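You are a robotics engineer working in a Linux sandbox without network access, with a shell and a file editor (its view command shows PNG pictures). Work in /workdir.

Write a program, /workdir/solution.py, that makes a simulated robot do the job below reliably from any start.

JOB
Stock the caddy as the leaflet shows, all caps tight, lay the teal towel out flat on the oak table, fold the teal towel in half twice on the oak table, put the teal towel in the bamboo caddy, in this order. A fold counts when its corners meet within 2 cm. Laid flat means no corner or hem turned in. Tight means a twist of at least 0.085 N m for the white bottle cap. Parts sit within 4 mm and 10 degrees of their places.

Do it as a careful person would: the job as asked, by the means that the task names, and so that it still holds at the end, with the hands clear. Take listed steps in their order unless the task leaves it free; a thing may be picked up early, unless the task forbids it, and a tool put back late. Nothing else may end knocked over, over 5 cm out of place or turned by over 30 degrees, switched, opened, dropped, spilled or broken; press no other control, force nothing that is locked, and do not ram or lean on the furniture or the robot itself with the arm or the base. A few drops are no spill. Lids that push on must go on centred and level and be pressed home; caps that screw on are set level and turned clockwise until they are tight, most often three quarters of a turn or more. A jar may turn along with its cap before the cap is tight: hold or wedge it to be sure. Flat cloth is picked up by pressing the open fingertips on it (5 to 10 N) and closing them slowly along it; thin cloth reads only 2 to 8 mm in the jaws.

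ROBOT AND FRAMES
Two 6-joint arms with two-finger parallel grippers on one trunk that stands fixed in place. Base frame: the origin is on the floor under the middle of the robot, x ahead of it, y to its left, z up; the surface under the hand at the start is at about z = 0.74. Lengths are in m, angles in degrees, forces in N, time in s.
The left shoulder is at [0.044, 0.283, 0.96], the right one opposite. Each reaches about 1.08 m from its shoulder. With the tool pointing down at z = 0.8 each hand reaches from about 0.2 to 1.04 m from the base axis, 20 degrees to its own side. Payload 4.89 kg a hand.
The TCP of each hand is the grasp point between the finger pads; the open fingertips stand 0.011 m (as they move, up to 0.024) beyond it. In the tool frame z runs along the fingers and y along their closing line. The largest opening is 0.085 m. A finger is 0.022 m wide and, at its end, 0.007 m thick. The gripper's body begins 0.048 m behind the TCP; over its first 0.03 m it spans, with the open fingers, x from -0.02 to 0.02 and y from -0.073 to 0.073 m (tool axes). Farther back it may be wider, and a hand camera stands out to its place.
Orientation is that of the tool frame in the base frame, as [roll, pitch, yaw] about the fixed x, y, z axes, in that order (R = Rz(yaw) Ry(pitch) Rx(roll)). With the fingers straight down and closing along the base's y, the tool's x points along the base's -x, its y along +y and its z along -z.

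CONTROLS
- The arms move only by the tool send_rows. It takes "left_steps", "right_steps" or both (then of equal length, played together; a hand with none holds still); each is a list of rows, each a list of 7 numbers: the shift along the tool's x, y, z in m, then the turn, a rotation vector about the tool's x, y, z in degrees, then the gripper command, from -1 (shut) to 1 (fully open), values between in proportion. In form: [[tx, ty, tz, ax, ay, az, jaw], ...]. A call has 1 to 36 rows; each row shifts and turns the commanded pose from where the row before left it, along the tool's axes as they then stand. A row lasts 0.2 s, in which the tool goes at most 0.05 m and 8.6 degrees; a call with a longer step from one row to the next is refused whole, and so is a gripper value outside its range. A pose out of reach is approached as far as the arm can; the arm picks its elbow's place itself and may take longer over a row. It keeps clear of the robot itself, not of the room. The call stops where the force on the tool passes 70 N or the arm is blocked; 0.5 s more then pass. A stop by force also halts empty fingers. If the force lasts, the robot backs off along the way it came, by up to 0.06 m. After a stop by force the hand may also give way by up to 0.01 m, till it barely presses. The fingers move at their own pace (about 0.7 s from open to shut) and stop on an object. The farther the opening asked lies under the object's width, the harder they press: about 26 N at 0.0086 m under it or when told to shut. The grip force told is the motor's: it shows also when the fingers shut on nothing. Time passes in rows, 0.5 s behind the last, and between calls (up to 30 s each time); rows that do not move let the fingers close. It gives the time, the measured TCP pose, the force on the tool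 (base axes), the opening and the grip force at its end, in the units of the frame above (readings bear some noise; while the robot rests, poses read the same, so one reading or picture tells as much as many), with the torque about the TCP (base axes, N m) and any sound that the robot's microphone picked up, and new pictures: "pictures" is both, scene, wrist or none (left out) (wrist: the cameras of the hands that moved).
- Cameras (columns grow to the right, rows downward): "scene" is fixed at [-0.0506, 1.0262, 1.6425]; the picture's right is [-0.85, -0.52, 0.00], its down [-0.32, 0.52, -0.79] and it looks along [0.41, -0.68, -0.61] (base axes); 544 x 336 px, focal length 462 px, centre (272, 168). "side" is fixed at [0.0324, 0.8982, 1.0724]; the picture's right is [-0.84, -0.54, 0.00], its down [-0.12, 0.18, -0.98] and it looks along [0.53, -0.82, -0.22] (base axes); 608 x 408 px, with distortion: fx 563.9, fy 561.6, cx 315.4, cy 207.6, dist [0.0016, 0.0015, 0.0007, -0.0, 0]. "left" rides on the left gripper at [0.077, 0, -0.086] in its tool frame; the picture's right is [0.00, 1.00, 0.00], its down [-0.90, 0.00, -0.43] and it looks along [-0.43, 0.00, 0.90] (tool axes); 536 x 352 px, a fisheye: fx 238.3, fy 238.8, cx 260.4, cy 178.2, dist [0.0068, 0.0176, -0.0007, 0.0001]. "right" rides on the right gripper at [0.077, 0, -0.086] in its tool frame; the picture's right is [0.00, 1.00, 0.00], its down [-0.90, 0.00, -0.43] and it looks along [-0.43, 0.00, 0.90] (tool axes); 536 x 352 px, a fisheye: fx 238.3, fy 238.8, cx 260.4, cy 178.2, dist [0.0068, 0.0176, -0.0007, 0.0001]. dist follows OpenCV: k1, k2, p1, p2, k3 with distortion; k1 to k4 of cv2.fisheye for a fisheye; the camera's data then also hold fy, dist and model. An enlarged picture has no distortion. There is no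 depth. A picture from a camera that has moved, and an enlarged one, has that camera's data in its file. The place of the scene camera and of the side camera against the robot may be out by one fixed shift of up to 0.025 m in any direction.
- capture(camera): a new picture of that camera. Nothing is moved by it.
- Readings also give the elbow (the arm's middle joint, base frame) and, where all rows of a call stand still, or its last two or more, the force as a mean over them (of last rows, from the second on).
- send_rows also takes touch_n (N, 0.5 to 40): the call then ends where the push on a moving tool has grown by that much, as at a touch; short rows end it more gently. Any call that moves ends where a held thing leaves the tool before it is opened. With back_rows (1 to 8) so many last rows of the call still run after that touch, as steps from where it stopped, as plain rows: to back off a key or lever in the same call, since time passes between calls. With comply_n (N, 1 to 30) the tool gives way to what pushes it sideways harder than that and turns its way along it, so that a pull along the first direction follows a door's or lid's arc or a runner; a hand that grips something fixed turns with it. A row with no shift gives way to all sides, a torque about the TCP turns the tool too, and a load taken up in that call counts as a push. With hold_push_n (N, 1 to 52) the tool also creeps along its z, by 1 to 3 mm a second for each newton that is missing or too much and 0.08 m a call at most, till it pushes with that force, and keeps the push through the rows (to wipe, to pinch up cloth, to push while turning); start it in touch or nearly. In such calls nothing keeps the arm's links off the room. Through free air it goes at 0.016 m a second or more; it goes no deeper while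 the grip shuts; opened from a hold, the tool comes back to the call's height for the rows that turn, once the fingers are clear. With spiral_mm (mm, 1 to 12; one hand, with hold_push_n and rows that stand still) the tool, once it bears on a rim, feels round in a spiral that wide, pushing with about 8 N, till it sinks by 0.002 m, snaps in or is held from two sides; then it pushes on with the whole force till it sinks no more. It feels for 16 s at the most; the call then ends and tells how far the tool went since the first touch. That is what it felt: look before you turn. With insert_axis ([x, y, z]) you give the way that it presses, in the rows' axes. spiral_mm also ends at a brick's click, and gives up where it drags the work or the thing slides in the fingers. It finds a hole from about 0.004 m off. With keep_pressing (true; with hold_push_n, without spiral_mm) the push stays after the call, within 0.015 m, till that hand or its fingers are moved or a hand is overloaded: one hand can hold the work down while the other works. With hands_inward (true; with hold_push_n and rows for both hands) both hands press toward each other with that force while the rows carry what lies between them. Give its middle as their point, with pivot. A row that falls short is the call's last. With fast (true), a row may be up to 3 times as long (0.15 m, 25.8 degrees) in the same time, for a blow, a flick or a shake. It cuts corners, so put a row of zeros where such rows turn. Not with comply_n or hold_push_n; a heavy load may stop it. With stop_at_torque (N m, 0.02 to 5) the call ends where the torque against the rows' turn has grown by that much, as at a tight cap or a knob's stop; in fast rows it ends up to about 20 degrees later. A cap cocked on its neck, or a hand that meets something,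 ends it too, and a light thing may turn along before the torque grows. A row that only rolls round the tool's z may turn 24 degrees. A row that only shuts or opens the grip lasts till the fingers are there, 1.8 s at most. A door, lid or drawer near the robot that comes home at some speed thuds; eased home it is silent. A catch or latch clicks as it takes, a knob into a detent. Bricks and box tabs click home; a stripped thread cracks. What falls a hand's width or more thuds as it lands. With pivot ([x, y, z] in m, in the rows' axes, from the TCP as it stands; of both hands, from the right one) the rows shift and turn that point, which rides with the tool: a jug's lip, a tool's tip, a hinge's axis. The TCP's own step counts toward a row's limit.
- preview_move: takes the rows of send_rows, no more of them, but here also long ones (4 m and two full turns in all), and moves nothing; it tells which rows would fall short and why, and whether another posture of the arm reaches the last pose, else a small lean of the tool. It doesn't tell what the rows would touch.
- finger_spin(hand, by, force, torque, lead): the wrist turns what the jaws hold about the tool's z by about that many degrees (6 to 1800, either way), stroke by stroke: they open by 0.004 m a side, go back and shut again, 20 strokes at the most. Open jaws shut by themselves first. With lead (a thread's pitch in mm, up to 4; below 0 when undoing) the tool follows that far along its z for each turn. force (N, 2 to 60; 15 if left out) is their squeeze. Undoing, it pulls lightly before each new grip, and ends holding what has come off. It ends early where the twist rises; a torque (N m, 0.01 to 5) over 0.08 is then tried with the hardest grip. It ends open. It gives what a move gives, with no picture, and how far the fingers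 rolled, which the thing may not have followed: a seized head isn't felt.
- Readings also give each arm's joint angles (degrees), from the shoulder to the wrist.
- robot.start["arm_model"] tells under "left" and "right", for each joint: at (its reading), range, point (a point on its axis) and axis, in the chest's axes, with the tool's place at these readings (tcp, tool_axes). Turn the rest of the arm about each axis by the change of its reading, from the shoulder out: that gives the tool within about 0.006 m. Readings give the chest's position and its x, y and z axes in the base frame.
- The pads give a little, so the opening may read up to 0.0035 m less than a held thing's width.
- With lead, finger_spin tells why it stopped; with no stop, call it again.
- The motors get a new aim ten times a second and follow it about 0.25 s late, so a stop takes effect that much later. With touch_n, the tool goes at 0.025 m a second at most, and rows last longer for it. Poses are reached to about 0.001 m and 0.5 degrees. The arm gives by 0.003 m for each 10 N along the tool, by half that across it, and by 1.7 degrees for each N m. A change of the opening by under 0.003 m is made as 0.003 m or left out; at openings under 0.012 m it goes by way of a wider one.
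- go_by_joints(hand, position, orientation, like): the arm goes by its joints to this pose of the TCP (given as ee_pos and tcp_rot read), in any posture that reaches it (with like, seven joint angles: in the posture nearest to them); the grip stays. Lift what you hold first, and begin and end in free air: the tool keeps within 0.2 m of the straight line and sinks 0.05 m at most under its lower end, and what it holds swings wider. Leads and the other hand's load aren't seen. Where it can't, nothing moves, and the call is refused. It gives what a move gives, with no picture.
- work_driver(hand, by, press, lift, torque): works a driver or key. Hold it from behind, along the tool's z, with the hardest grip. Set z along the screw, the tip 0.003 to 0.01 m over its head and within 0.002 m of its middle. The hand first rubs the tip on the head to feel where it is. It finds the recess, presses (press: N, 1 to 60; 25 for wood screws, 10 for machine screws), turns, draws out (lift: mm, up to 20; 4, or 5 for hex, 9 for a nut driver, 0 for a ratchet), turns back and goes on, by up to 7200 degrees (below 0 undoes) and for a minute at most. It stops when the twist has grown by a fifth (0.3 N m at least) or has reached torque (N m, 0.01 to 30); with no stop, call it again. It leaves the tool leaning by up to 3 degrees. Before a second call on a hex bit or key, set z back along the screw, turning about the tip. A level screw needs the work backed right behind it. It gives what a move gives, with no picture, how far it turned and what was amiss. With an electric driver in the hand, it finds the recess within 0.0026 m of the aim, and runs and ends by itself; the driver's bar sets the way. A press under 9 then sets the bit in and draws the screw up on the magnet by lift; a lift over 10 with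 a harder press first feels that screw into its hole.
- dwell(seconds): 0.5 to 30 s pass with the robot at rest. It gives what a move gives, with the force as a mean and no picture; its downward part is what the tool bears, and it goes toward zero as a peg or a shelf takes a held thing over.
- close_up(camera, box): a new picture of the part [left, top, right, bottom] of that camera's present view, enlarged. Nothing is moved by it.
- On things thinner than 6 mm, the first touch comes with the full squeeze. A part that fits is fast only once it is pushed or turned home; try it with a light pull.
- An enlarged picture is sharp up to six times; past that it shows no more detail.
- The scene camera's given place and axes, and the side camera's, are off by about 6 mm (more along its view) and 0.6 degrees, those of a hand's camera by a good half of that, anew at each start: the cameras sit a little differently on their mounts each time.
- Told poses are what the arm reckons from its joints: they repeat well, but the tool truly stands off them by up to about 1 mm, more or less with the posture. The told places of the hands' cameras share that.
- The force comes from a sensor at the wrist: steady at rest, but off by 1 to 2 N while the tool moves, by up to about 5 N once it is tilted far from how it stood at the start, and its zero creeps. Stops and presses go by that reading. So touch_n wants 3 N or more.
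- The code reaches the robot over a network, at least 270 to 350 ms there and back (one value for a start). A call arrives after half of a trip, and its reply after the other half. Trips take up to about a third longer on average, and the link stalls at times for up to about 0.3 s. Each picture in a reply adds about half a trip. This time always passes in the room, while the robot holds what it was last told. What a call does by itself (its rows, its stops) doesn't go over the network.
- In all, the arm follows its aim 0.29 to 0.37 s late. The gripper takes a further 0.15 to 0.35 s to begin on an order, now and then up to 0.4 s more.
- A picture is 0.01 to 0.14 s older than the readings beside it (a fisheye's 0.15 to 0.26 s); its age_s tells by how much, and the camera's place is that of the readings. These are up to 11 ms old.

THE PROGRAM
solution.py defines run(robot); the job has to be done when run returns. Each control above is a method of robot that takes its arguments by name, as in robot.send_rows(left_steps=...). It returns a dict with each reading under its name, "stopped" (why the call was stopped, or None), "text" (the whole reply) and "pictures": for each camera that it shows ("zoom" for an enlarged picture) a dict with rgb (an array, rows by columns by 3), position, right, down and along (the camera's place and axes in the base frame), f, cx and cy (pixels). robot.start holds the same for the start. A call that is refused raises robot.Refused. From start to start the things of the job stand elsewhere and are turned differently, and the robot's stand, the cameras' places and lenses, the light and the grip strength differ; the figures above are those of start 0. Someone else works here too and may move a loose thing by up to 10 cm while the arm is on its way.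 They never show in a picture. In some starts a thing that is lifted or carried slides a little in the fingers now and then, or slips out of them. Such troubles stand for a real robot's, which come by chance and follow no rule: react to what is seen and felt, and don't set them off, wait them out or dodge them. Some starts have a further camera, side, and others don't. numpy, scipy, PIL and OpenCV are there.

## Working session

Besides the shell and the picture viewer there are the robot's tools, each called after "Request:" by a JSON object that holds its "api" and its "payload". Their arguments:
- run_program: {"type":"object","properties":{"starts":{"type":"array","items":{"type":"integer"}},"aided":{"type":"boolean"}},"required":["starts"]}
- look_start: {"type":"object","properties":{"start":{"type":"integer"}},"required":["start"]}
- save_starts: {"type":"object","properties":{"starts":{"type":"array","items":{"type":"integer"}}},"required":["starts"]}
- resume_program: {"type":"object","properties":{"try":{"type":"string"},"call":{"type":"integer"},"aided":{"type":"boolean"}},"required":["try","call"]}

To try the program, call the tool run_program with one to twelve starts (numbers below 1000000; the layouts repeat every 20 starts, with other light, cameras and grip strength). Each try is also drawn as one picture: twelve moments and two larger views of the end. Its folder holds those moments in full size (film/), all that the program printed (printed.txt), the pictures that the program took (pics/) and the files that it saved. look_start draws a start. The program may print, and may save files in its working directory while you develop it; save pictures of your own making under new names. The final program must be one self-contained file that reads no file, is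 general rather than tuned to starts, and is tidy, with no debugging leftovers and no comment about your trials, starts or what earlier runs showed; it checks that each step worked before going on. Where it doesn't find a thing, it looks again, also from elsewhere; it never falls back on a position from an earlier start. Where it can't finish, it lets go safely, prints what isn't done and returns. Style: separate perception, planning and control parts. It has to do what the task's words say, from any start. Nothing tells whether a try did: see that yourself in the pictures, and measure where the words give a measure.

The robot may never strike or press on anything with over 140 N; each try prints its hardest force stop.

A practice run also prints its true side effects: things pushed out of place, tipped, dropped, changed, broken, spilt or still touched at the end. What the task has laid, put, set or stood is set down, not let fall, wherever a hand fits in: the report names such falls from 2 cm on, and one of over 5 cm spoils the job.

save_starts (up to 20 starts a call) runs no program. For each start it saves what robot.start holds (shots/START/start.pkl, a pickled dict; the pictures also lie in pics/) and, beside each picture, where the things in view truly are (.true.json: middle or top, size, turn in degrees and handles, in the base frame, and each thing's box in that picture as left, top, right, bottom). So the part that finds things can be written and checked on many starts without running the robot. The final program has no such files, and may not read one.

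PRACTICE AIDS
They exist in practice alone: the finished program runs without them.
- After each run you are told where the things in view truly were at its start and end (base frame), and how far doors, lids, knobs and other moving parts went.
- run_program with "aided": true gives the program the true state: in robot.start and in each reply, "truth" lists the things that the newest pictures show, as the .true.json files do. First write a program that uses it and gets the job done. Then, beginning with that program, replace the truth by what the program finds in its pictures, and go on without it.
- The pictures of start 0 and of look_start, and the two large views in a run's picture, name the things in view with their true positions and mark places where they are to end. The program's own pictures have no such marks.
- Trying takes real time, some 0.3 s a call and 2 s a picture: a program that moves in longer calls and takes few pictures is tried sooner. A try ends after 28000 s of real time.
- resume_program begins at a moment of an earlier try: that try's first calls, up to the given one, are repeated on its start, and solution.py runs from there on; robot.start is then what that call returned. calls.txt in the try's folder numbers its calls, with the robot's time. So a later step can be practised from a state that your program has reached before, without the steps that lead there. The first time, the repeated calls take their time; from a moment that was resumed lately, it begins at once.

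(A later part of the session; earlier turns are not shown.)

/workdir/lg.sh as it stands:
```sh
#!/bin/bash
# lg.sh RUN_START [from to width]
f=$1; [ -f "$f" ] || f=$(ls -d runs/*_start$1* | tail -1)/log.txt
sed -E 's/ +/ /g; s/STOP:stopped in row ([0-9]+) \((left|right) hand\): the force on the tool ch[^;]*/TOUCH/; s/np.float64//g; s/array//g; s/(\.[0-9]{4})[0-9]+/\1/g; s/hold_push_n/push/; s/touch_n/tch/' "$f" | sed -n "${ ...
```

```bash
cd /workdir; cat src/f_plan.py src/h_ctrl.py src/i_stock.py; cat dev/dbg.py dev/run_stock.py
```

```text
# ======================================================================================
# Planning: the parts
# ======================================================================================

SHOULDERS = {"left": np.array([0.06, 0.42]), "right": np.array([0.06, -0.42])}
TRAVEL_Z = TABLE_Z + 0.17   # the empty hand clears everything on and in the caddy


@dataclass
class Scene:
    """What is known of the table. `feet` holds the parts that are not in the hand."""
    caddy: Caddy
    table: TableMap = None
    feet: dict = field(default_factory=dict)

    def others(self, *parts):
        return [(part, foot) for part, foot in self.feet.items() if part not in parts]

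    def clearance(self, points, skip=()):
        """The least gap between the points and the things, all but the parts in `skip`."""
        xy, z = points[..., :2], points[..., 2]
        grid = self.table.grid
        over_clutter = (z - grid.read(self.table.heights, xy)) / 3
        gaps = [np.hypot(self.caddy.gap(xy), np.maximum(z - CADDY_TOP_Z, 0)),
                np.maximum(grid.read(self.table.thing_gap, xy), over_clutter)]
        for part, foot in self.others(*skip):
            aside = dist(xy, foot[:2]) - part.radius
            gaps.append(np.hypot(np.maximum(aside, 0), np.maximum(z - foot[2] - part.height, 0)))
        return np.min(gaps)


def hand_points(opening):
    """Points on the outside of the fingers, the gripper's body and the camera, in the tool's frame."""
    half, tip = opening / 2, tip_length(opening)
    knuckle = max(0.062, half + 0.031)
    sections = [(0.011, half + 0.008, tip), (0.011, half + 0.012, tip - 0.02), (0.013, half + 0.018, tip - 0.04),
                (0.02, knuckle, -0.048), (0.02, knuckle, -0.078), (0.02, 0.03, -0.05), (0.04, 0.04, -0.09),
                (0.05, 0.05, -0.2)]
    points = [(sx * x, sy * y, z) for x, y, z in sections for sx in (-1, 0, 1) for sy in (-1, 1)]
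    points += [(x, y, -0.068) for x in (0.05, 0.075, 0.10) for y in (-0.025, 0, 0.025)]
    return np.array(points)


def approach_opening(part):
    return min(part.grip_width + 0.024, 0.084)


def grasp_pose(part, foot, yaw, pitch):
    """The tool's pose whose pads meet the part where an upright hand's would."""
    axes = downward(yaw, pitch)
    pad = tip_length(part.grip_width) - 0.008
    lift = part.grip_height - pad + 0.008 * np.sin(np.radians(pitch))
    return foot + vec(0, 0, lift) - pad * axes[:, 2], axes


def grasp_options(scene, part, foot, pitch):
    """Yaws at which to take the part with this pitch, the roomiest and handiest first."""
    points = hand_points(approach_opening(part))
    handy = bearing(foot[:2] - SHOULDERS["left"]) if pitch else 0.0
    options = []
    for yaw in np.arange(-120, 121, 7.5):
        position, axes = grasp_pose(part, foot, yaw, pitch)
        room = scene.clearance(position + points @ axes.T, skip=(part,))
        if room > 0.002 and abs(wrap(yaw - handy)) <= (60 if pitch else 120):
            options.append((min(room, 0.022) - 0.006 * abs(wrap(yaw - handy)) / 90, yaw))
    return [yaw for _, yaw in sorted(options, reverse=True)]


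def placing_yaw(scene, hold, foot, skip=()):
    """The yaw at which the hand has the most room to set the held part down there and let go."""
    points = hand_points(hold.part.grip_width + 0.014)

    def merit(yaw):
        position, axes = hold.pose_for(foot, yaw)
        return min(scene.clearance(position + points @ axes.T, skip), 0.022) - 0.002 * abs(yaw) / 90

    yaws = wrap(scene.caddy.yaw + np.arange(0, 360, 90.0))
    return max(yaws[np.abs(yaws) < 125], key=merit)


def carrying_height(scene, hold, start, start_yaw, goal, goal_yaw):
    """The least height of its foot at which the held part and the hand pass over everything on their way."""
    hand = hand_points(hold.part.grip_width)
    rim = at_height(hold.part.radius * heading(np.arange(0, 360, 30)), 0)
    points = []
    for share in np.linspace(0, 1, 30):
        foot = at_height(start + share * (goal - start), 0)
        position, axes = hold.pose_for(foot, start_yaw + share * (goal_yaw - start_yaw))
        points += [position + hand @ axes.T, foot + rim]
    for height in np.arange(max(start[2], goal[2]) + 0.015, TABLE_Z + 0.135, 0.005):
        if scene.clearance(np.vstack(points) + vec(0, 0, height)) >= 0.0145:
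            return height
    return TABLE_Z + 0.135


def spare_place(scene, part, near):
    """A free place on the table, well within the left hand's reach, to set the part down for a new grip."""
    grid = scene.table.grid
    room = np.min([scene.table.thing_gap, scene.table.edge_gap, scene.caddy.gap(grid.xy)]
                  + [dist(grid.xy, foot[:2]) - other.radius for other, foot in scene.others(part)], axis=0)
    reach = dist(grid.xy, SHOULDERS["left"])
    merit = np.minimum(room - part.radius, 0.05) - 0.05 * dist(grid.xy, near[:2])
    merit[(reach < 0.33) | (reach > 0.7) | (grid.xy[..., 1] < -0.12)] = -1
    return at_height(grid.xy.reshape(-1, 2)[merit.argmax()], TABLE_Z)


# ======================================================================================
# Control
# ======================================================================================

class Setback(Exception):
    """A step did not go as it should."""


class Rig:
    """The two arms, their grippers and their cameras."""

    def __init__(self, robot):
        self.robot, self.state = robot, dict(robot.start)
        self.aims = {hand: 0.0 if self.squeeze(hand) > 5 else self.width(hand) for hand in SHOULDERS}
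        self.mounts = {}
        self.stopped, self.heard = None, ""

    def position(self, hand):
        return np.array(self.state[hand + "_ee_pos"])

    def axes(self, hand):
        return Rotation.from_euler("xyz", self.state[hand + "_tcp_rot"], degrees=True).as_matrix()

    def width(self, hand):
        return self.state[hand + "_grip_width"]

    def squeeze(self, hand):
        return self.state[hand + "_gripper_force"]

    def force(self, hand):
        return np.array(self.state[hand + "_ft_force"])

    def twist(self, hand):
        return self.state[hand + "_wrist_torque"][2]

    def look(self, hand):
        reply = self.robot.capture(camera=hand)
        self.state.update(reply)
        picture = reply["pictures"][hand]
        mount = self.mounts.setdefault(hand, Mount(picture, self.position(hand)))
        return View(picture, self.position(hand), self.axes(hand), self.width(hand), mount)

    def _jaw(self, opening):
        return float(np.clip(opening / 0.0425 - 1, -1, 1))

    def _rows(self, paths, step, spin):
        """Rows through each hand's poses, in step with one another; and the poses where they end.

        A pose is (position, axes), with None for what stays. The yaw never passes 180 degrees, where the wrist ends.
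        """
        poses = {hand: (self.position(hand), self.axes(hand)) for hand in paths}
        rows = {hand: [] for hand in paths}
        for goals in zip(*paths.values()):
            legs, count = {}, 1
            for hand, (position, axes) in zip(paths, goals):
                start, start_axes = poses[hand]
                position, axes = start if position is None else position, start_axes if axes is None else axes
                swing = yaw_of(axes) - yaw_of(start_axes)
                tilt = Rotation.from_matrix(start_axes.T @ turn((0, 0, 1), -swing) @ axes).as_rotvec(degrees=True)
                legs[hand] = (start, start_axes, position - start, swing, tilt)
                count = max(count, dist(position, start) / step, (abs(swing) + np.linalg.norm(tilt)) / spin)
            count = int(np.ceil(count))
            for hand, (start, start_axes, shift, swing, tilt) in legs.items():
                before = start_axes
                for share in np.arange(1, count + 1) / count:
                    after = turn((0, 0, 1), swing * share) @ start_axes @ turn(tilt, share)
                    rotation = Rotation.from_matrix(before.T @ after).as_rotvec(degrees=True)
                    rows[hand].append(vec(shift / count @ before, rotation, self._jaw(self.aims[hand])).tolist())
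                    before = after
                poses[hand] = (start + shift, before)
        return rows, poses

    def _send(self, rows, **options):
        self.heard = ""
        for first in range(0, max(map(len, rows.values())), 36):
            reply = self.robot.send_rows(**{hand + "_steps": steps[first:first + 36] for hand, steps in rows.items()},
                                         pictures="none", **options)
            self.state.update(reply)
            self.stopped = reply["stopped"]
            self.heard += " ".join(line for line in reply["text"].splitlines() if line.startswith("heard"))
            if self.stopped:
                break

    def try_move(self, paths, opening=None, step=0.045, spin=8.0, settle=0, **options):
        """Moves the hands through their poses; tells whether they arrived."""
        if opening is not None:
            self.aims.update(dict.fromkeys(paths, opening))
        rows, ends = self._rows(paths, step, spin)
        for hand in rows:
            rows[hand] += [[0.0] * 6 + [self._jaw(self.aims[hand])]] * settle
        self._send(rows, **options)
        return not self.stopped and all(
            dist(self.position(hand), position) < 0.008 and np.trace(self.axes(hand).T @ axes) > 2.99
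            for hand, (position, axes) in ends.items())

    def move(self, paths, **options):
        if not self.try_move(paths, **options):
            raise Setback(self.stopped or "a pose was out of reach")

    def reaches(self, paths):
        rows, _ = self._rows(paths, step=0.2, spin=45)
        reply = self.robot.preview_move(**{hand + "_steps": steps for hand, steps in rows.items()})
        return "fall short" not in reply["text"]

    def grip(self, hands, opening, stages=1, **options):
        self.aims.update(dict.fromkeys(hands, opening))
        self._send({hand: [[0.0] * 6 + [self._jaw(width)]
                           for width in np.linspace(self.width(hand), opening, stages + 1)[1:]]
                    for hand in hands}, **options)

    def press(self, hand, force, rows=3, **options):
        """Pushes along the tool with this force."""
        self._send({hand: [[0.0] * 6 + [self._jaw(self.aims[hand])]] * rows}, hold_push_n=force, **options)

    def roll(self, hand, degrees, spin, **options):
        """Turns the tool about its own axis, clockwise from behind; gives how far it went."""
        count, before = int(np.ceil(abs(degrees) / spin)), yaw_of(self.axes(hand))
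        self._send({hand: [[0, 0, 0, 0, 0, float(degrees / count), self._jaw(self.aims[hand])]] * count}, **options)
        return before - yaw_of(self.axes(hand))

    def raised(self, hand, z):
        """The hand's pose at this height, if that is higher than it stands."""
        return at_height(self.position(hand), max(z, self.position(hand)[2])), None

    def travel(self, goals, **options):
        """Brings empty hands to their poses over the top of everything."""
        if options.get("opening") is not None and any(self.position(hand)[2] < TRAVEL_Z - 0.02 for hand in goals):
            self.move({hand: [self.raised(hand, TRAVEL_Z)] for hand in goals})
        self.move({hand: [self.raised(hand, TRAVEL_Z), (at_height(position, max(position[2], TRAVEL_Z)), axes),
                          (position, None)] for hand, (position, axes) in goals.items()}, **options)


# ======================================================================================
# The job: looking round
# ======================================================================================

PARKED = {"left": (vec(0.45, 0.42, 1.08), downward()), "right": (vec(0.45, -0.45, 1.08), downward())}
SURVEY_Z = TABLE_Z + 0.34
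SURVEY_STOPS = [((0.62, 0.10), (0.62, -0.45)), ((0.62, 0.42), (0.62, -0.22)),
                ((0.38, 0.42), (0.40, -0.22)), ((0.38, 0.10), (0.40, -0.45))]
FURTHER_STOPS = [((0.50, 0.58), (0.50, -0.30)), ((0.72, 0.28), (0.45, -0.45)),
                 ((0.50, 0.25), (0.50, -0.55)), ((0.50, -0.10), (0.50, -0.55))]
SEARCH_GRID = Grid((0.16, -0.40), (0.95, 0.72), 0.002)


def persist(step, tries, recover):
    """Runs the step until it works, recovering after each setback."""
    for left in reversed(range(tries)):
        try:
            return step()
        except Setback as setback:
            print("setback:", setback)
            if not left:
                raise
            recover()


def tour(rig, stops, hands=("left",)):
    """Views from over the table."""
    views = []
    for stop in stops:
        goals = {hand: (vec(xy, SURVEY_Z), downward()) for hand, xy in zip(("left", "right"), stop)}
        rig.travel(goals, opening=0.085)
        views += [rig.look(hand) for hand in hands]
    return views


def calibrate(rig, hand, views, caddy, over, yaws):
    """Fits the camera's mount and the caddy to these views and to close ones from several sides."""
    for yaw in yaws:
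        rig.travel({hand: (over, downward(yaw))}, opening=0.085, settle=1)
        views = views + [rig.look(hand)]
    return fit_caddy(views, caddy, calibrate=True, windows=(0.008, 0.006, 0.004, 0.003, 0.002))


def find_caddy(rig, views, standing=()):
    for stops in (None, FURTHER_STOPS):
        views = views + tour(rig, stops) if stops else views
        rough = search_caddy(views, Grid((0.15, -0.35), (0.95, 0.70), 0.003))
        caddy, share = fit_caddy(views, rough, standing, windows=(0.012, 0.008, 0.005))
        if share > 0.3:
            return caddy
    raise Setback("the caddy was not found")


def best_place(scene, views, part, grid):
    """The likeness and foot of the best match for the part on the table, apart from where others stand."""
    allowed = scene.caddy.gap(grid.xy) > part.radius - 0.004
    for other, foot in scene.others(part):
        allowed &= dist(grid.xy, foot[:2]) > other.radius + part.radius - 0.004
    found = search_part(views, part, grid, allowed, scene.others(part))
    return found[0] if found else (0.0, None)


def find_part(rig, scene, part, views):
    """Finds the part in these views, or else from other places."""
    for stops, least in ((None, 0.68), (FURTHER_STOPS, 0.62)):
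        views = views + tour(rig, stops) if stops else views
        mark, foot = best_place(scene, views, part, SEARCH_GRID)
        if mark > least:
            scene.feet[part] = foot
            return
    raise Setback(f"the {part.name} was not found")


def survey(rig):
    """Calibrates the left camera and finds the caddy, the parts and the free table."""
    views = tour(rig, SURVEY_STOPS, ("left", "right"))
    left = views[::2]
    caddy = find_caddy(rig, left)
    caddy, share = calibrate(rig, "left", left, caddy, vec(caddy.place((0.09, 0)), TRAVEL_Z + 0.01), (-90, 0, 90))
    if share < 0.5:
        raise Setback("the caddy's edges did not fit")
    scene = Scene(caddy)
    for part in (BOTTLE, JAR, BRUSH) + CLOSURES:
< truncated lines 322-385 >
...e_grasp(self, part):
        foot = self.scene.feet[part]
        for pitch in (0, 15, 25, 35):
            for yaw in grasp_options(self.scene, part, foot, pitch)[:3]:
                position, axes = grasp_pose(part, foot, yaw, pitch)
                if self.rig.reaches({self.hand: [self.rig.raised(self.hand, TRAVEL_Z),
                                                 (at_height(position, TRAVEL_Z + 0.02), axes),
                                                 (position - vec(0, 0, 0.004), None)]}):
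                    return yaw, pitch
        raise Setback(f"there is no way to take the {part.name}")

    def approach(self, part):
        """Brings the open fingers right over the part, wherever it stands by then."""
        for _ in range(5):
            yaw, pitch = self.choose_grasp(part)
            position, axes = grasp_pose(part, self.scene.feet[part], yaw, pitch)
            self.rig.travel({self.hand: (at_height(position, TRAVEL_Z + 0.01), axes)}, opening=approach_opening(part))
            if self.refit_part(self.rig.look(self.hand), part) > 0.006:
                continue
            position, _ = grasp_pose(part, self.scene.feet[part], yaw, pitch)
            low = self.scene.feet[part][2] + part.height + 0.036
            self.go((at_height(position, low), axes), step=0.025, settle=1)
            if self.refit_part(self.rig.look(self.hand), part) < 0.006:
                return yaw, pitch
        raise Setback(f"the {part.name} did not stay in its place")

    def grasp(self, part):
        rig = self.rig
        yaw, pitch = self.approach(part)
        foot = self.scene.feet[part]
        if not self.feel(grasp_pose(part, foot, yaw, pitch)[0], 5):
            raise Setback(f"the fingers met something on the way to the {part.name}")
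        rig.grip([self.hand], 0.0)
        if abs(rig.width(self.hand) - part.grip_width) > 0.005:
            raise Setback(f"the fingers did not close on the {part.name}")
        view = rig.look(self.hand)
        self.hold = Hold(part, (foot - view.tool_pos) @ view.tool_rot * (1, 0, 1), pitch)
        self.hold_as_seen = fit_hold(view, self.hold, 0.003, 0)
        self.hold_width = rig.width(self.hand)
        del self.scene.feet[part]

    def take(self, part):
        """Takes the part with the hand upright; one that stands too near for that is first moved outward."""
        self.grasp(part)
        if self.hold.pitch:
            self.set_aside()
            self.grasp(part)

    def carry(self, goal, yaw):
        """Brings the held part over the goal, no higher than it must go, and looks at its seat in the jaws."""
        start, start_yaw = self.held_foot, yaw_of(self.rig.axes(self.hand))
        height = carrying_height(self.scene, self.hold, start, start_yaw, goal, yaw)
        self.go(self.hold.pose_for(at_height(start, height), start_yaw), step=0.025)
        self.go(self.hold.pose_for(at_height(goal, height), yaw), step=0.03, settle=1)
        return self.check_hold()

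    def check_hold(self):
        view = self.rig.look(self.hand)
        if self.rig.width(self.hand) < self.hold_width - 0.006:
            raise Setback(f"the {self.hold.part.name} left the fingers")
        seen = fit_hold(view, self.hold_as_seen, 0.012, 15)
        return view

    def let_go(self):
        """Opens the fingers a little and draws them straight up."""
        part, foot = self.hold.part, self.held_foot
        self.rig.grip([self.hand], part.grip_width + 0.014)
        self.hold = None
        self.scene.feet[part] = foot
        self.go(self.rig.raised(self.hand, max(TRAVEL_Z, foot[2] + part.height + 0.05)), step=0.03)

    def set_aside(self):
        part = self.hold.part
        spot = spare_place(self.scene, part, self.held_foot)
        yaw = placing_yaw(self.scene, self.hold, spot)
        self.carry(spot, yaw)
        self.go(self.hold.pose_for(spot + vec(0, 0, 0.012), yaw), step=0.025)
        self.feel(self.hold.pose_for(spot, yaw)[0], 5)
        self.let_go()
        self.scene.feet[part][2] = TABLE_Z

    def recover(self):
        """Frees the hand, setting down what it holds, and finds again what it lost."""
        rig = self.rig
        if self.hold and rig.width(self.hand) > self.hold_width - 0.006:
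            self.set_aside()
        elif rig.aims[self.hand] == 0:
            rig.grip([self.hand], min(rig.width(self.hand) + 0.02, 0.085))
        self.hold = None
        self.go(rig.raised(self.hand, TRAVEL_Z + 0.02))
        for part in BODIES + CLOSURES:
            if part not in self.scene.feet:
                find_part(rig, self.scene, part, tour(rig, SURVEY_STOPS))

    # ---- the bodies

    def carry_to_pocket(self):
        for _ in range(3):
            goal = vec(self.scene.caddy.pocket(self.hold.part), CADDY_FLOOR_Z)
            yaw = placing_yaw(self.scene, self.hold, goal)
            if self.refit_caddy(self.carry(goal, yaw)) < 0.006:
                return vec(self.scene.caddy.pocket(self.hold.part), CADDY_FLOOR_Z), yaw
        raise Setback("the caddy did not stay in its place")

    def stand(self, body):
        """Stands the body in its pocket."""
        if self.in_caddy(body):
            return
        self.take(body)
        goal, yaw = self.carry_to_pocket()
        self.go(self.hold.pose_for(at_height(goal, CADDY_TOP_Z + 0.008), yaw), step=0.02, settle=1)
        floor = self.hold.pose_for(goal, yaw)[0]
        if not self.feel(floor, 4) and self.held_foot[2] > CADDY_TOP_Z - 0.008:
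            self.rig.press(self.hand, 8, spiral_mm=4)
            if self.held_foot[2] < CADDY_TOP_Z - 0.003:
                self.feel(at_height(self.rig.position(self.hand), floor[2]), 8)
        if self.held_foot[2] > CADDY_FLOOR_Z + 0.012:
            raise Setback(f"the {body.name} did not go into its pocket")
        self.let_go()
        self.scene.feet[body] = goal
        view = self.rig.look(self.hand)
        foot = fit_part([view], body, goal, 0.004, self.scene.others(body))
        if (likeness(view, body, foot, self.scene.others(body)) or 0) < 0.3:
            del self.scene.feet[body]
            raise Setback(f"the {body.name} is not in its pocket")
        self.scene.feet[body] = foot

    # ---- the closures

    def carry_to_body(self):
        """Brings the held closure over its body, measured from where the closure does not hide it."""
        closure = self.hold.part
        body, seat = SEATS[closure]
        for _ in range(3):
            foot = self.scene.feet[body]
            yaw = placing_yaw(self.scene, self.hold, foot + vec(0, 0, seat), skip=(body,))
            view = self.carry(foot + vec(0.045 * heading(yaw), body.height + 0.01), yaw)
            if self.refit_caddy(view) < 0.006:
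                standing = self.scene.others(body) + [(closure, self.held_foot)]
                foot = self.scene.feet[body] = fit_part([view], body, self.scene.feet[body], 0.003, standing)
                height = max(self.held_foot[2], foot[2] + body.height + 0.01)
                self.go(self.hold.pose_for(at_height(foot, height), yaw),
                        self.hold.pose_for(foot + vec(0, 0, body.height + 0.005), yaw), step=0.02, settle=1)
                return foot + vec(0, 0, seat), yaw
        raise Setback("the caddy did not stay in its place")

    def press_top(self, closure, force):
        """Presses on the closure with the shut fingertips; gives how far its top stands over where it belongs."""
        body, seat = SEATS[closure]
        home = self.scene.feet[body] + vec(0, 0, seat + closure.height + tip_length(0))
        self.rig.grip([self.hand], 0.0)
        self.go((home + vec(0, 0, 0.022), downward(yaw_of(self.rig.axes(self.hand)))), step=0.025)
        self.feel(home - vec(0, 0, 0.006), 4)
        self.rig.press(self.hand, force)
        proud = self.rig.position(self.hand)[2] - home[2]
        self.go(self.rig.raised(self.hand, TRAVEL_Z + 0.01), step=0.03)
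        return proud

    def push_on(self, closure):
        """Sets the closure on its body and presses it home."""
        self.take(closure)
        seat, yaw = self.carry_to_body()
        self.feel(self.hold.pose_for(seat, yaw)[0], 4)
        self.rig.press(self.hand, 8)
        if self.held_foot[2] > seat[2] + 0.005:
            self.rig.press(self.hand, 8, spiral_mm=3)
        if self.held_foot[2] > seat[2] + 0.005:
            raise Setback(f"the {closure.name} did not go onto its body")
        self.rig.press(self.hand, 15)
        self.let_go()
        self.scene.feet[closure] = seat
        if abs(self.press_top(closure, 28)) > 0.004:
            raise Setback(f"the {closure.name} is not home")

    def regrip_cap(self, yaw):
        """Opens the fingers round the cap, turns them back and closes them again."""
        position = self.rig.position(self.hand)
        self.rig.grip([self.hand], CAP.grip_width + 0.014)
        self.go((position + vec(0, 0, 0.006), downward(yaw)), (position + vec(0, 0, 0.001), None), settle=1)
        self.rig.grip([self.hand], 0.0)

    def screw_on(self):
        """Screws the cap on; pressing it down meanwhile wedges the bottle, so that it does not turn along."""
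        rig = self.rig
        self.take(CAP)
        seat, yaw = self.carry_to_body()
        slack = rig.twist(self.hand)
        self.go(self.hold.pose_for(seat + vec(0, 0, 0.010), yaw), step=0.005)
        rig.press(self.hand, 8)
        if self.held_foot[2] > seat[2] + 0.009:
            raise Setback("the cap did not go onto the neck")
        turned = 0
        for _ in range(24):
            twist = rig.twist(self.hand) - slack
            if twist >= CAP_TWIST and self.held_foot[2] < seat[2] + 0.003:
                break
            if yaw_of(rig.axes(self.hand)) < -100:
                self.regrip_cap(110)
            if twist > 0.06:
                turned += rig.roll(self.hand, 6, 3, hold_push_n=16)
            else:
                stroke = yaw_of(rig.axes(self.hand)) + 115
                turned += rig.roll(self.hand, stroke, 8, hold_push_n=16, stop_at_torque=0.07)
        else:
            raise Setback("the cap did not get tight")
        self.let_go()
        self.scene.feet[CAP] = seat

    def stock(self):
        for body in BODIES:
            persist(lambda: self.stand(body), 4, self.recover)
        for closure in (COVER, LID):
            persist(lambda: self.push_on(closure), 4, self.recover)
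        persist(self.screw_on, 3, self.recover)


import builtins, time as _time, pickle as _pickle
np.set_printoptions(precision=4, suppress=True, linewidth=200)
_LOG=[None]; _TRUTH={}; _VIEWS=[]; _T0=_time.time()
_N={'brush':'face brush','jar':'cotton pad jar','bottle':'micellar water bottle','cover':'brush cover','lid':'bamboo jar lid','cap':'white bottle cap'}
def log(*a):
    if _LOG[0] is None: _LOG[0]=open('log.txt','a')
    builtins.print(*a,file=_LOG[0],flush=True)
def print(*a): log('PRINT',*a); builtins.print(*a)
class _Robot:
    def __init__(s,r): s.r=r; s.start=r.start; s.Refused=r.Refused; s.n=0; s._truth(r.start)
    def _truth(s,rep):
        for t in rep.get('truth',[]) or []: _TRUTH[t['name']+('_top' if 'top' in t else '')]=t
    def __getattr__(s,name):
        def call(**k):
            rep=getattr(s.r,name)(**k); s.n+=1; s._truth(rep)
            if name=='preview_move':
                if 'fall short' in rep['text']: log(s.n,'preview',rep['text'][:160].replace('\n',' '))
            elif name=='capture': log(s.n,'look',k['camera'])
            elif name!='close_up':
                hs=[h for h in('left','right') if h+'_steps' in k or k.get('hand')==h]
                o=' '.join(f'{a}={v}' for a,v in k.items() if 'steps' not in a and a!='pictures')
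                log(s.n,'t%.0f'%rep['t'],*[f"{h[0]} {np.array(rep[h+'_ee_pos'])} y{wrap(rep[h+'_tcp_rot'][2]-180):.0f} F{rep[h+'_ft_force']} T{rep[h+'_wrist_torque'][2]} w{rep[h+'_grip_width']} g{rep[h+'_gripper_force']}" for h in hs],o,'STOP:'+rep['stopped'][:110] if rep['stopped'] else '',
                    *[l[:150] for l in rep['text'].split('\n') if l and not l.startswith(('left','right','t:','chest','stopped'))])
            return rep
        return call
def _wrap(owner,name,after=None,before=None):
    f=getattr(owner,name) if isinstance(owner,type) else globals()[name]
    def g(*a,**k):
        if before: before(*a,**k)
        r=f(*a,**k)
        if after: after(r,*a,**k)
        return r
    setattr(owner,name,g) if isinstance(owner,type) else globals().__setitem__(name,g)
def _tp(part):
    t=_TRUTH.get(_N[part.name]); return (np.array(t['centre']),t['tilt']) if t else (np.zeros(3),0)
def _keep(r,rig,hand): _VIEWS.append((rig.robot.n,hand,r.picture,r.tool_pos,r.tool_rot,r.opening,r.mount.lever,r.mount.error.copy(),list(rig.state.get('truth',[]) or [])))
_wrap(Rig,'look',_keep)
def _hold(r,view,hold,*a):
    c,tilt=_tp(hold.part); tc=(c-view.tool_pos)@view.tool_rot; up=downward(0,r.pitch).T@vec(0,0,hold.part.height/2)
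    log('   HOLD',hold.part.name,'in',(hold.foot*1000).round(1),'fit',(r.foot*1000).round(1),'p%.1f'%r.pitch,'centre',((r.foot+up)*1000).round(1),'true',(tc*1000).round(1),tilt,'like %.2f'%hold_likeness(view,r))
_wrap(None,'fit_hold',_hold)
def _refit(r,s,view,part):
    f=s.scene.feet[part]; log('   PART',part.name,f,'moved %.4f'%r,'err',((f-_tp(part)[0])[:2]*1000).round(1),'like',likeness(view,part,f,s.scene.others(part)))
_wrap(Stocker,'refit_part',_refit)
def _cad(r,views,*a,**k):
    t=_TRUTH.get('bamboo caddy',dict(centre=[0,0,0],yaw=0)); log('   CADDY err',((r[0].middle-t['centre'][:2])*1000).round(1),'%.1f'%wrap(r[0].yaw-90-t['yaw']),'share %.2f'%r[1],(views[0].mount.error*1000).round(1) if k.get('calibrate') else '')
_wrap(None,'fit_caddy',_cad)
def _sp(r,views,part,*a,**k): log('   SEARCH',part.name,len(views),[('%.2f'%m,f[:2].round(3).tolist()) for m,f in r[:2]])
_wrap(None,'search_part',_sp)
def _fp(r,views,part,foot,window,standing=()):
    if foot[2]>TABLE_Z+0.005: log('   INCADDY',part.name,r,'err',((r-_tp(part)[0])[:2]*1000).round(1),'like',likeness(views[0],part,r,standing))
_wrap(None,'fit_part',_fp)
for _n in('stand','push_on','screw_on','recover','set_aside'): _wrap(Stocker,_n,before=lambda s,*a,_n=_n:log('==',_n,*[p.name for p in a]))
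_wrap(Stocker,'press_top',lambda r,*a:log('   PROUD %.4f'%r))
_wrap(Stocker,'choose_grasp',lambda r,*a:log('   GRASP',r))
_wrap(None,'carrying_height',lambda r,*a:log('   CARRY %.3f'%r))
_run=run
def run(robot):
    try: _run(_Robot(robot))
    except Exception:
        import traceback; log(traceback.format_exc()); builtins.print(traceback.format_exc()[-300:])
    finally:
        _pickle.dump(_VIEWS,open('views.pkl','wb')); log('real %.0f s'%(_time.time()-_T0))
        for k,t in _TRUTH.items():
            if k in _N.values(): log('END',k,t['centre'],t['tilt'],t['foot_top_z'])
def run(robot):
    rig = Rig(robot)
    scene = survey(rig)
    Stocker(rig, scene).stock()
    rig.travel({"left": (vec(scene.caddy.place((0.09, 0)), 1.0), downward())}, opening=0.085); rig.look("left")
```

```bash
cd /workdir; sed -n 74,145p src/i_stock.py
```

```text
def survey(rig):
    """Calibrates the left camera and finds the caddy, the parts and the free table."""
    views = tour(rig, SURVEY_STOPS, ("left", "right"))
    left = views[::2]
    caddy = find_caddy(rig, left)
    caddy, share = calibrate(rig, "left", left, caddy, vec(caddy.place((0.09, 0)), TRAVEL_Z + 0.01), (-90, 0, 90))
    if share < 0.5:
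        raise Setback("the caddy's edges did not fit")
    scene = Scene(caddy)
    for part in (BOTTLE, JAR, BRUSH) + CLOSURES:
        find_part(rig, scene, part, left)
    scene.table = TableMap(views, scene.others())
    return scene


# ======================================================================================
# The job: stocking the caddy, with the left hand
# ======================================================================================

class Stocker:
    hand = "left"

    def __init__(self, rig, scene):
        self.rig, self.scene = rig, scene
        self.hold = None

    def go(self, *poses, **options):
        self.rig.move({self.hand: list(poses)}, **options)

    def feel(self, position, force, **options):
        """Moves gently; tells whether the hand got there without a touch."""
        return self.rig.try_move({self.hand: [(position, None)]}, touch_n=force, **options)

    @property
    def held_foot(self):
        return self.rig.position(self.hand) + self.rig.axes(self.hand) @ self.hold.foot

    def in_caddy(self, part):
        return part in self.scene.feet and self.scene.caddy.gap(self.scene.feet[part][:2]) == 0

    # ---- keeping track of things that may have been moved

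    def refit_caddy(self, view):
        scene = self.scene
        standing = scene.others() + ([(self.hold.part, self.held_foot)] if self.hold else [])
        caddy, share = fit_caddy([view], scene.caddy, standing, windows=(0.005, 0.003, 0.002))
        if share < 0.45:
            rough = search_caddy([view], Grid.around(scene.caddy.middle, 0.3, 0.003))
            caddy, share = fit_caddy([view], rough, standing)
        if share < 0.45:
            raise Setback("the caddy is not in view")
        shift = dist(caddy.pocket(BRUSH), scene.caddy.pocket(BRUSH)) + dist(caddy.middle, scene.caddy.middle)
        if shift > 0.004:
            for part in filter(self.in_caddy, scene.feet):
                local = scene.caddy.axes @ (scene.feet[part][:2] - scene.caddy.middle)
                scene.feet[part] = vec(caddy.place(local), scene.feet[part][2])
        scene.caddy = caddy
        return shift

    def refit_part(self, view, part):
        """Measures where the part stands now; gives how far that is from where it was thought to be."""
        before, standing = self.scene.feet[part], self.scene.others(part)
        foot = fit_part([view], part, before, 0.005, standing)
        if (likeness(view, part, foot, standing) or 0) < 0.42:
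            mark, foot = best_place(self.scene, [view], part, Grid.around(before, 0.14, 0.002))
            if mark < 0.6:
                find_part(self.rig, self.scene, part, tour(self.rig, SURVEY_STOPS))
                return np.inf
        self.scene.feet[part] = foot
        return dist(foot, before)

    # ---- taking, carrying and setting down
```

```bash
cd /workdir; ./lg.sh 32 | grep -nE "PRINT|==|HOLD|STOP|GRASP|PART|heard" | head -90 | cut -c1-220
```

```text
27:== stand brush
28: GRASP ((0.0), 0)
31: PART brush [0.3522 0.4858 0.74 ] moved 0.0005 err [ 0.2 -0.2] like 0.7841
34: PART brush [0.3524 0.4861 0.74 ] moved 0.0004 err [0.4 0.1] like 0.6243
38: HOLD brush in [-0. 0. 60.5] fit [-0.7 0. 61. ] p0.0 centre [-0.7 0. 14. ] true [ 0.4 0.1 13.5] 0 like 0.39
43: HOLD brush in [-0.7 0. 61. ] fit [-0.7 0. 61.4] p-0.2 centre [-0.9 0. 14.4] true [-0.5 0.5 13.1] 0 like 0.42
51:== stand jar
55: GRASP ((15.0), 15)
58: PART jar [0.2869 0.4937 0.74 ] moved 0.0023 err [ 0.9 -0.3] like 0.7001
61: PART jar [0.2865 0.494 0.74 ] moved 0.0005 err [0.5 0. ] like 0.7287
65: HOLD jar in [-11.3 -0. 55.3] fit [-11.1 0. 54.9] p15.0 centre [-2.5 0. 22.8] true [-2.5 -0. 23.6] 0 like 0.69
66:== set_aside
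71: HOLD jar in [-11.1 0. 54.9] fit [-36.9 0. 61.4] p27.0 centre [-21.8 0. 31.8] true [-2.8 0.1 23.9] 1 like 0.07
76: GRASP ((0.0), 0)
79: PART jar [0.5249 0.5454 0.74 ] moved 0.0001 err [-0.1 0.4] like 0.7730
82: PART jar [0.5253 0.5455 0.74 ] moved 0.0004 err [0.3 0.5] like 0.8029
86: HOLD jar in [ 0.3 0. 55.4] fit [ 0.3 0. 54.7] p0.0 centre [ 0.3 0. 21.4] true [ 0.4 0.5 22.4] 0 like 0.79
91: HOLD jar in [ 0.3 0. 54.7] fit [ 0.6 0. 54.7] p-0.2 centre [ 0.4 0. 21.4] true [ 0.9 -0.3 21.9] 1 like 0.78
99:== stand bottle
100: GRASP ((0.0), 0)
103: PART bottle [0.4302 0.5168 0.74 ] moved 0.0006 err [ 0.2 -0.2] like 0.8620
106: PART bottle [0.4302 0.5165 0.74 ] moved 0.0004 err [ 0.2 -0.5] like 0.8640
110: HOLD bottle in [-0.4 -0. 68.2] fit [-0.3 0. 68.1] p0.0 centre [-0.3 0. 17.1] true [-0.1 -0.5 17.2] 0 like 0.79
113:78 t136 l [0.4498 0.4504 0.8586] y-34 F[0.3, 0.6, 0.2] T0.0 w0.0191 g41.6 STOP:stopped in row 5 (left hand): the held thing left the tool; the commanded pose is now the m
114:PRINT setback: stopped in row 5 (left hand): the held thing left the tool; the commanded pose is now the measured one
115:== recover
127:== stand bottle
128: GRASP ((0.0), 0)
131: PART bottle [0.446 0.4843 0.74 ] moved 0.0005 err [1. 0.3] like 0.8333
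134: PART bottle [0.446 0.4839 0.74 ] moved 0.0005 err [ 1. -0.1] like 0.8596
138: HOLD bottle in [ 0.4 -0. 68.8] fit [ 0.5 0. 67.4] p0.0 centre [ 0.5 0. 16.4] true [ 1. 0.2 17.8] 0 like 0.79
140:97 t173 l [0.4467 0.4845 0.8584] y0 F[0.0, -0.2, 0.5] T-0.02 w0.0302 g0.0 STOP:stopped in row 3 (left hand): the held thing left the tool; the commanded pose is now the m
141:PRINT setback: stopped in row 3 (left hand): the held thing left the tool; the commanded pose is now the measured one
142:== recover
154:== stand bottle
155: GRASP ((0.0), 0)
158: PART bottle [0.4464 0.4872 0.74 ] moved 0.0009 err [0.4 0.2] like 0.8417
161: PART bottle [0.4465 0.4873 0.74 ] moved 0.0002 err [0.5 0.3] like 0.8503
165: HOLD bottle in [-0.1 -0. 68.8] fit [ 0.1 0. 67.7] p0.0 centre [ 0.1 0. 16.7] true [ 0.3 0.3 17.8] 0 like 0.80
170: HOLD bottle in [ 0.1 0. 67.7] fit [-0.2 0. 66.7] p0.7 centre [ 0.4 0. 15.7] true [-0.2 -0.6 18.2] 1 like 0.80
178:== push_on cover
179: GRASP ((0.0), 0)
182: PART cover [0.5082 0.4512 0.74 ] moved 0.0008 err [0.2 0.2] like 0.8165
185: PART cover [0.508 0.4512 0.74 ] moved 0.0002 err [0. 0.2] like 0.8074
189: HOLD cover in [ 0.2 -0. 30.1] fit [-0.5 0. 30.4] p0.0 centre [-0.5 0. 16.9] true [ 0.2 -0.3 16.1] 0 like 0.89
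194: HOLD cover in [-0.5 0. 30.4] fit [-0.7 0. 31.1] p-3.4 centre [-1.5 0. 17.6] true [ 0.2 -0.3 16.6] 1 like 0.83
200:138 t247 l [0.4837 0.2061 0.8553] y-0 F[-0.2, 0.6, 13.4] T0.03 w0.0274 g41.7 push=15 heard: snap
208:PRINT setback: a pose was out of reach
209:== recover
212:== push_on cover
213: GRASP ((0.0), 0)
217: PART cover [0.4842 0.2052 0.825 ] moved 0.0018 err [0.2 0.2] like 0.7661
221: PART cover [0.4841 0.2052 0.825 ] moved 0.0001 err [0.1 0.2] like 0.7361
225: HOLD cover in [ 0.7 0. 30.9] fit [-0.3 0. 30.9] p0.0 centre [-0.3 0. 17.4] true [ 0.8 0.3 16.9] 0 like 0.85
230: HOLD cover in [-0.3 0. 30.9] fit [-1.1 0. 43.4] p-3.3 centre [-1.9 0. 29.9] true [ 0.4 0.5 27.4] 1 like 0.84
237:PRINT setback: the cover did not go onto its body
238:== recover
239:== set_aside
244: HOLD cover in [-0.3 0. 30.9] fit [-0.9 0. 44.2] p-12.0 centre [-3.7 0. 31. ] true [ 0.7 0. 26.9] 1 like 0.86
245:166 t306 l [0.4859 0.103 0.8362] y-0 F[0.3, 0.8, 3.3] T0.01 w0.0263 g42.2 STOP:stopped in row 5 (left hand): the force on the tool passed its limit at 70 N (the readings 
```

```bash
cd /workdir; ./lg.sh 32 104 178 230; ls runs/025_start32 runs/025_start32/film; cat runs/025_start32/printed.txt | head
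```

```text
72 t126 l [0.43 0.5171 0.8786] y0 F[-0.2, 0.2, 0.6] T0.02 w0.0662 g0.0 
73 look left
 PART bottle [0.4302 0.5165 0.74 ] moved 0.0004 err [ 0.2 -0.5] like 0.8640
74 t130 l [0.4299 0.5164 0.808 ] y0 F[-0.2, 0.2, 1.6] T0.02 w0.0662 g0.1 tch=5 
75 t132 l [0.4299 0.5164 0.8082] y0 F[0.0, -0.3, 1.6] T0.01 w0.0418 g41.6 
76 look left
 HOLD bottle in [-0.4 -0. 68.2] fit [-0.3 0. 68.1] p0.0 centre [-0.3 0. 17.1] true [-0.1 -0.5 17.2] 0 like 0.79
 CARRY 0.790
77 t135 l [0.4296 0.5162 0.8574] y0 F[0.7, 0.2, -1.1] T0.01 w0.0418 g41.5 
78 t136 l [0.4498 0.4504 0.8586] y-34 F[0.3, 0.6, 0.2] T0.0 w0.0191 g41.6 STOP:stopped in row 5 (left hand): the held thing left the tool; the commanded pose is now the measured one
PRINT setback: stopped in row 5 (left hand): the held thing left the tool; the commanded pose is now the measured one
== recover
79 t138 l [0.4497 0.4505 0.8587] y-34 F[0.5, 0.3, 0.4] T0.0 w0.0392 g0.0 
80 t140 l [0.4496 0.4502 0.9302] y-34 F[0.0, -0.1, 0.1] T-0.01 w0.0392 g0.1 
81 t144 l [0.6204 0.0994 1.0793] y-0 F[-0.1, 0.2, 0.9] T0.0 w0.0853 g0.1 r [ 0.6204 -0.4494 1.0798] y0 F[-0.1, -0.2, 0.4] T0.01 w0.0853 g0.0 
82 look left
83 t148 l [0.6195 0.4199 1.0797] y-0 F[-0.6, 0.1, 0.2] T0.04 w0.0853 g0.1 r [ 0.6193 -0.2198 1.08 ] y0 F[0.6, -0.3, 0.2] T0.01 w0.0853 g0.1 
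84 look left
85 t151 l [0.3804 0.4196 1.0804] y0 F[0.4, -0.1, 0.0] T0.01 w0.0853 g0.1 r [ 0.4007 -0.2205 1.0795] y0 F[0.4, 0.1, 0.7] T0.01 w0.0853 g0.0 
86 look left
87 t154 l [0.3793 0.1002 1.0813] y-0 F[0.0, 0.5, 0.4] T0.02 w0.0853 g0.0 r [ 0.3997 -0.45 1.0795] y0 F[0.2, 0.4, 0.9] T0.0 w0.0853 g0.0 
88 look left
 SEARCH bottle 4 [('0.86', [0.446, 0.485]), ('0.39', [0.437, 0.485])]
== stand bottle
 GRASP ((0.0), 0)
90 t161 l [0.4455 0.4846 0.9202] y-0 F[0.1, -0.4, 0.7] T0.02 w0.0662 g0.0 
91 look left
 PART bottle [0.446 0.4843 0.74 ] moved 0.0005 err [1. 0.3] like 0.8333
92 t163 l [0.4458 0.4842 0.8773] y0 F[0.4, -0.5, 1.1] T0.02 w0.0662 g0.1 
93 look left
 PART bottle [0.446 0.4839 0.74 ] moved 0.0005 err [ 1. -0.1] like 0.8596
94 t168 l [0.4459 0.4838 0.8086] y0 F[-0.1, 0.3, 1.4] T0.02 w0.0662 g0.1 tch=5 
95 t170 l [0.4459 0.4838 0.8088] y0 F[0.0, 0.2, 1.7] T0.04 w0.0418 g40.8 
96 look left
 HOLD bottle in [ 0.4 -0. 68.8] fit [ 0.5 0. 67.4] p0.0 centre [ 0.5 0. 16.4] true [ 1. 0.2 17.8] 0 like 0.79
 CARRY 0.790
97 t173 l [0.4467 0.4845 0.8584] y0 F[0.0, -0.2, 0.5] T-0.02 w0.0302 g0.0 STOP:stopped in row 3 (left hand): the held thing left the tool; the commanded pose is now the measured one
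PRINT setback: stopped in row 3 (left hand): the held thing left the tool; the commanded pose is now the measured one
== recover
98 t175 l [0.4467 0.4845 0.8583] y0 F[0.2, 0.0, 0.5] T-0.01 w0.05 g0.1 
99 t176 l [0.4467 0.4844 0.9298] y0 F[0.0, -0.5, 0.2] T0.03 w0.05 g0.0 
100 t180 l [0.6198 0.0998 1.0811] y0 F[0.0, 0.2, 0.7] T0.01 w0.0853 g0.1 r [ 0.6192 -0.4502 1.0802] y0 F[-0.3, 0.3, 0.4] T0.01 w0.0853 g0.1 
101 look left
102 t184 l [0.6217 0.4207 1.08 ] y-0 F[-0.2, -0.8, 0.9] T0.01 w0.0853 g0.0 r [ 0.6202 -0.219 1.0792] y0 F[-0.2, -0.2, 0.2] T0.0 w0.0853 g0.1 
103 look left
104 t187 l [0.3799 0.42 1.0794] y-0 F[0.4, 0.2, 0.1] T-0.01 w0.0853 g0.0 r [ 0.4 -0.2211 1.0794] y0 F[0.7, -0.5, 0.3] T0.0 w0.0853 g0.0 
105 look left
106 t190 l [0.38 0.1004 1.0806] y-0 F[-0.3, 0.3, 0.5] T0.02 w0.0853 g0.1 r [ 0.4 -0.4495 1.0806] y0 F[0.3, 0.6, 0.5] T0.01 w0.0853 g0.1 
107 look left
 SEARCH bottle 4 [('0.87', [0.446, 0.488]), ('0.49', [0.439, 0.485])]
== stand bottle
 GRASP ((0.0), 0)
109 t197 l [0.4444 0.4878 0.9193] y0 F[-0.6, -0.6, 0.6] T0.0 w0.0659 g0.0 
110 look left
 PART bottle [0.4464 0.4872 0.74 ] moved 0.0009 err [0.4 0.2] like 0.8417
111 t199 l [0.4469 0.4876 0.8777] y-0 F[0.4, 0.6, 1.3] T0.02 w0.0659 g0.1 
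112 look left
 PART bottle [0.4465 0.4873 0.74 ] moved 0.0002 err [0.5 0.3] like 0.8503
113 t204 l [0.4461 0.4876 0.8084] y-0 F[0.4, -0.3, 0.2] T0.04 w0.0659 g0.1 tch=5 
114 t206 l [0.4462 0.4877 0.8088] y-0 F[0.0, 0.0, 0.7] T0.03 w0.041 g41.5 
115 look left
 HOLD bottle in [-0.1 -0. 68.8] fit [ 0.1 0. 67.7] p0.0 centre [ 0.1 0. 16.7] true [ 0.3 0.3 17.8] 0 like 0.80
 CARRY 0.790
116 t208 l [0.446 0.4876 0.8585] y-0 F[-0.1, -0.3, -1.1] T0.0 w0.041 g41.7 
117 t212 l [0.4835 0.3411 0.8592] y-90 F[0.1, -0.3, -1.4] T-0.02 w0.041 g41.1 
118 look left
 HOLD bottle in [ 0.1 0. 67.7] fit [-0.2 0. 66.7] p0.7 centre [ 0.4 0. 15.7] true [-0.2 -0.6 18.2] 1 like 0.80
 CADDY err [-0.9 -0.1] -0.1 share 0.82 
119 t214 l [0.4822 0.3405 0.8481] y-90 F[0.1, 0.6, -0.2] T0.04 w0.041 g41.7 
120 t217 l [0.4822 0.341 0.819 ] y-90 F[0.4, -0.2, -0.5] T0.05 w0.041 g41.2 tch=4 
121 t218 l [0.4821 0.341 0.819 ] y-90 F[0.4, -0.2, 0.7] T0.05 w0.0565 g0.1 
122 t220 l [0.4814 0.3408 0.91 ] y-90 F[0.4, 0.0, 0.0] T0.0 w0.0565 g0.0 
123 look left
 INCADDY bottle [0.4816 0.3407 0.75 ] err [-0.4 -0.3] like 0.8423
== push_on cover
runs/025_start32:
calls.txt
film
film.png
log.txt
pics
printed.txt
solution.py
views.pkl

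runs/025_start32/film:
00_0s.png
01_21s.png
02_45s.png
03_62s.png
04_81s.png
05_98s.png
06_123s.png
07_147s.png
08_180s.png
09_214s.png
10_256s.png
11_306s.png
setback: stopped in row 5 (left hand): the held thing left the tool; the commanded pose is now the measured one
setback: stopped in row 3 (left hand): the held thing left the tool; the commanded pose is now the measured one
setback: a pose was out of reach
setback: the cover did not go onto its body
^^^^^^^^^^^^^^^^^^
  File "solution.py", line 804, in move
    raise Setback(self.stopped or "a pose was out of reach")
<run_path>.Setback: stopped in row 5 (left hand): the force on the tool passed its limit at 70 N (the readings are from after the stop); the commanded pose is now the measured one
```

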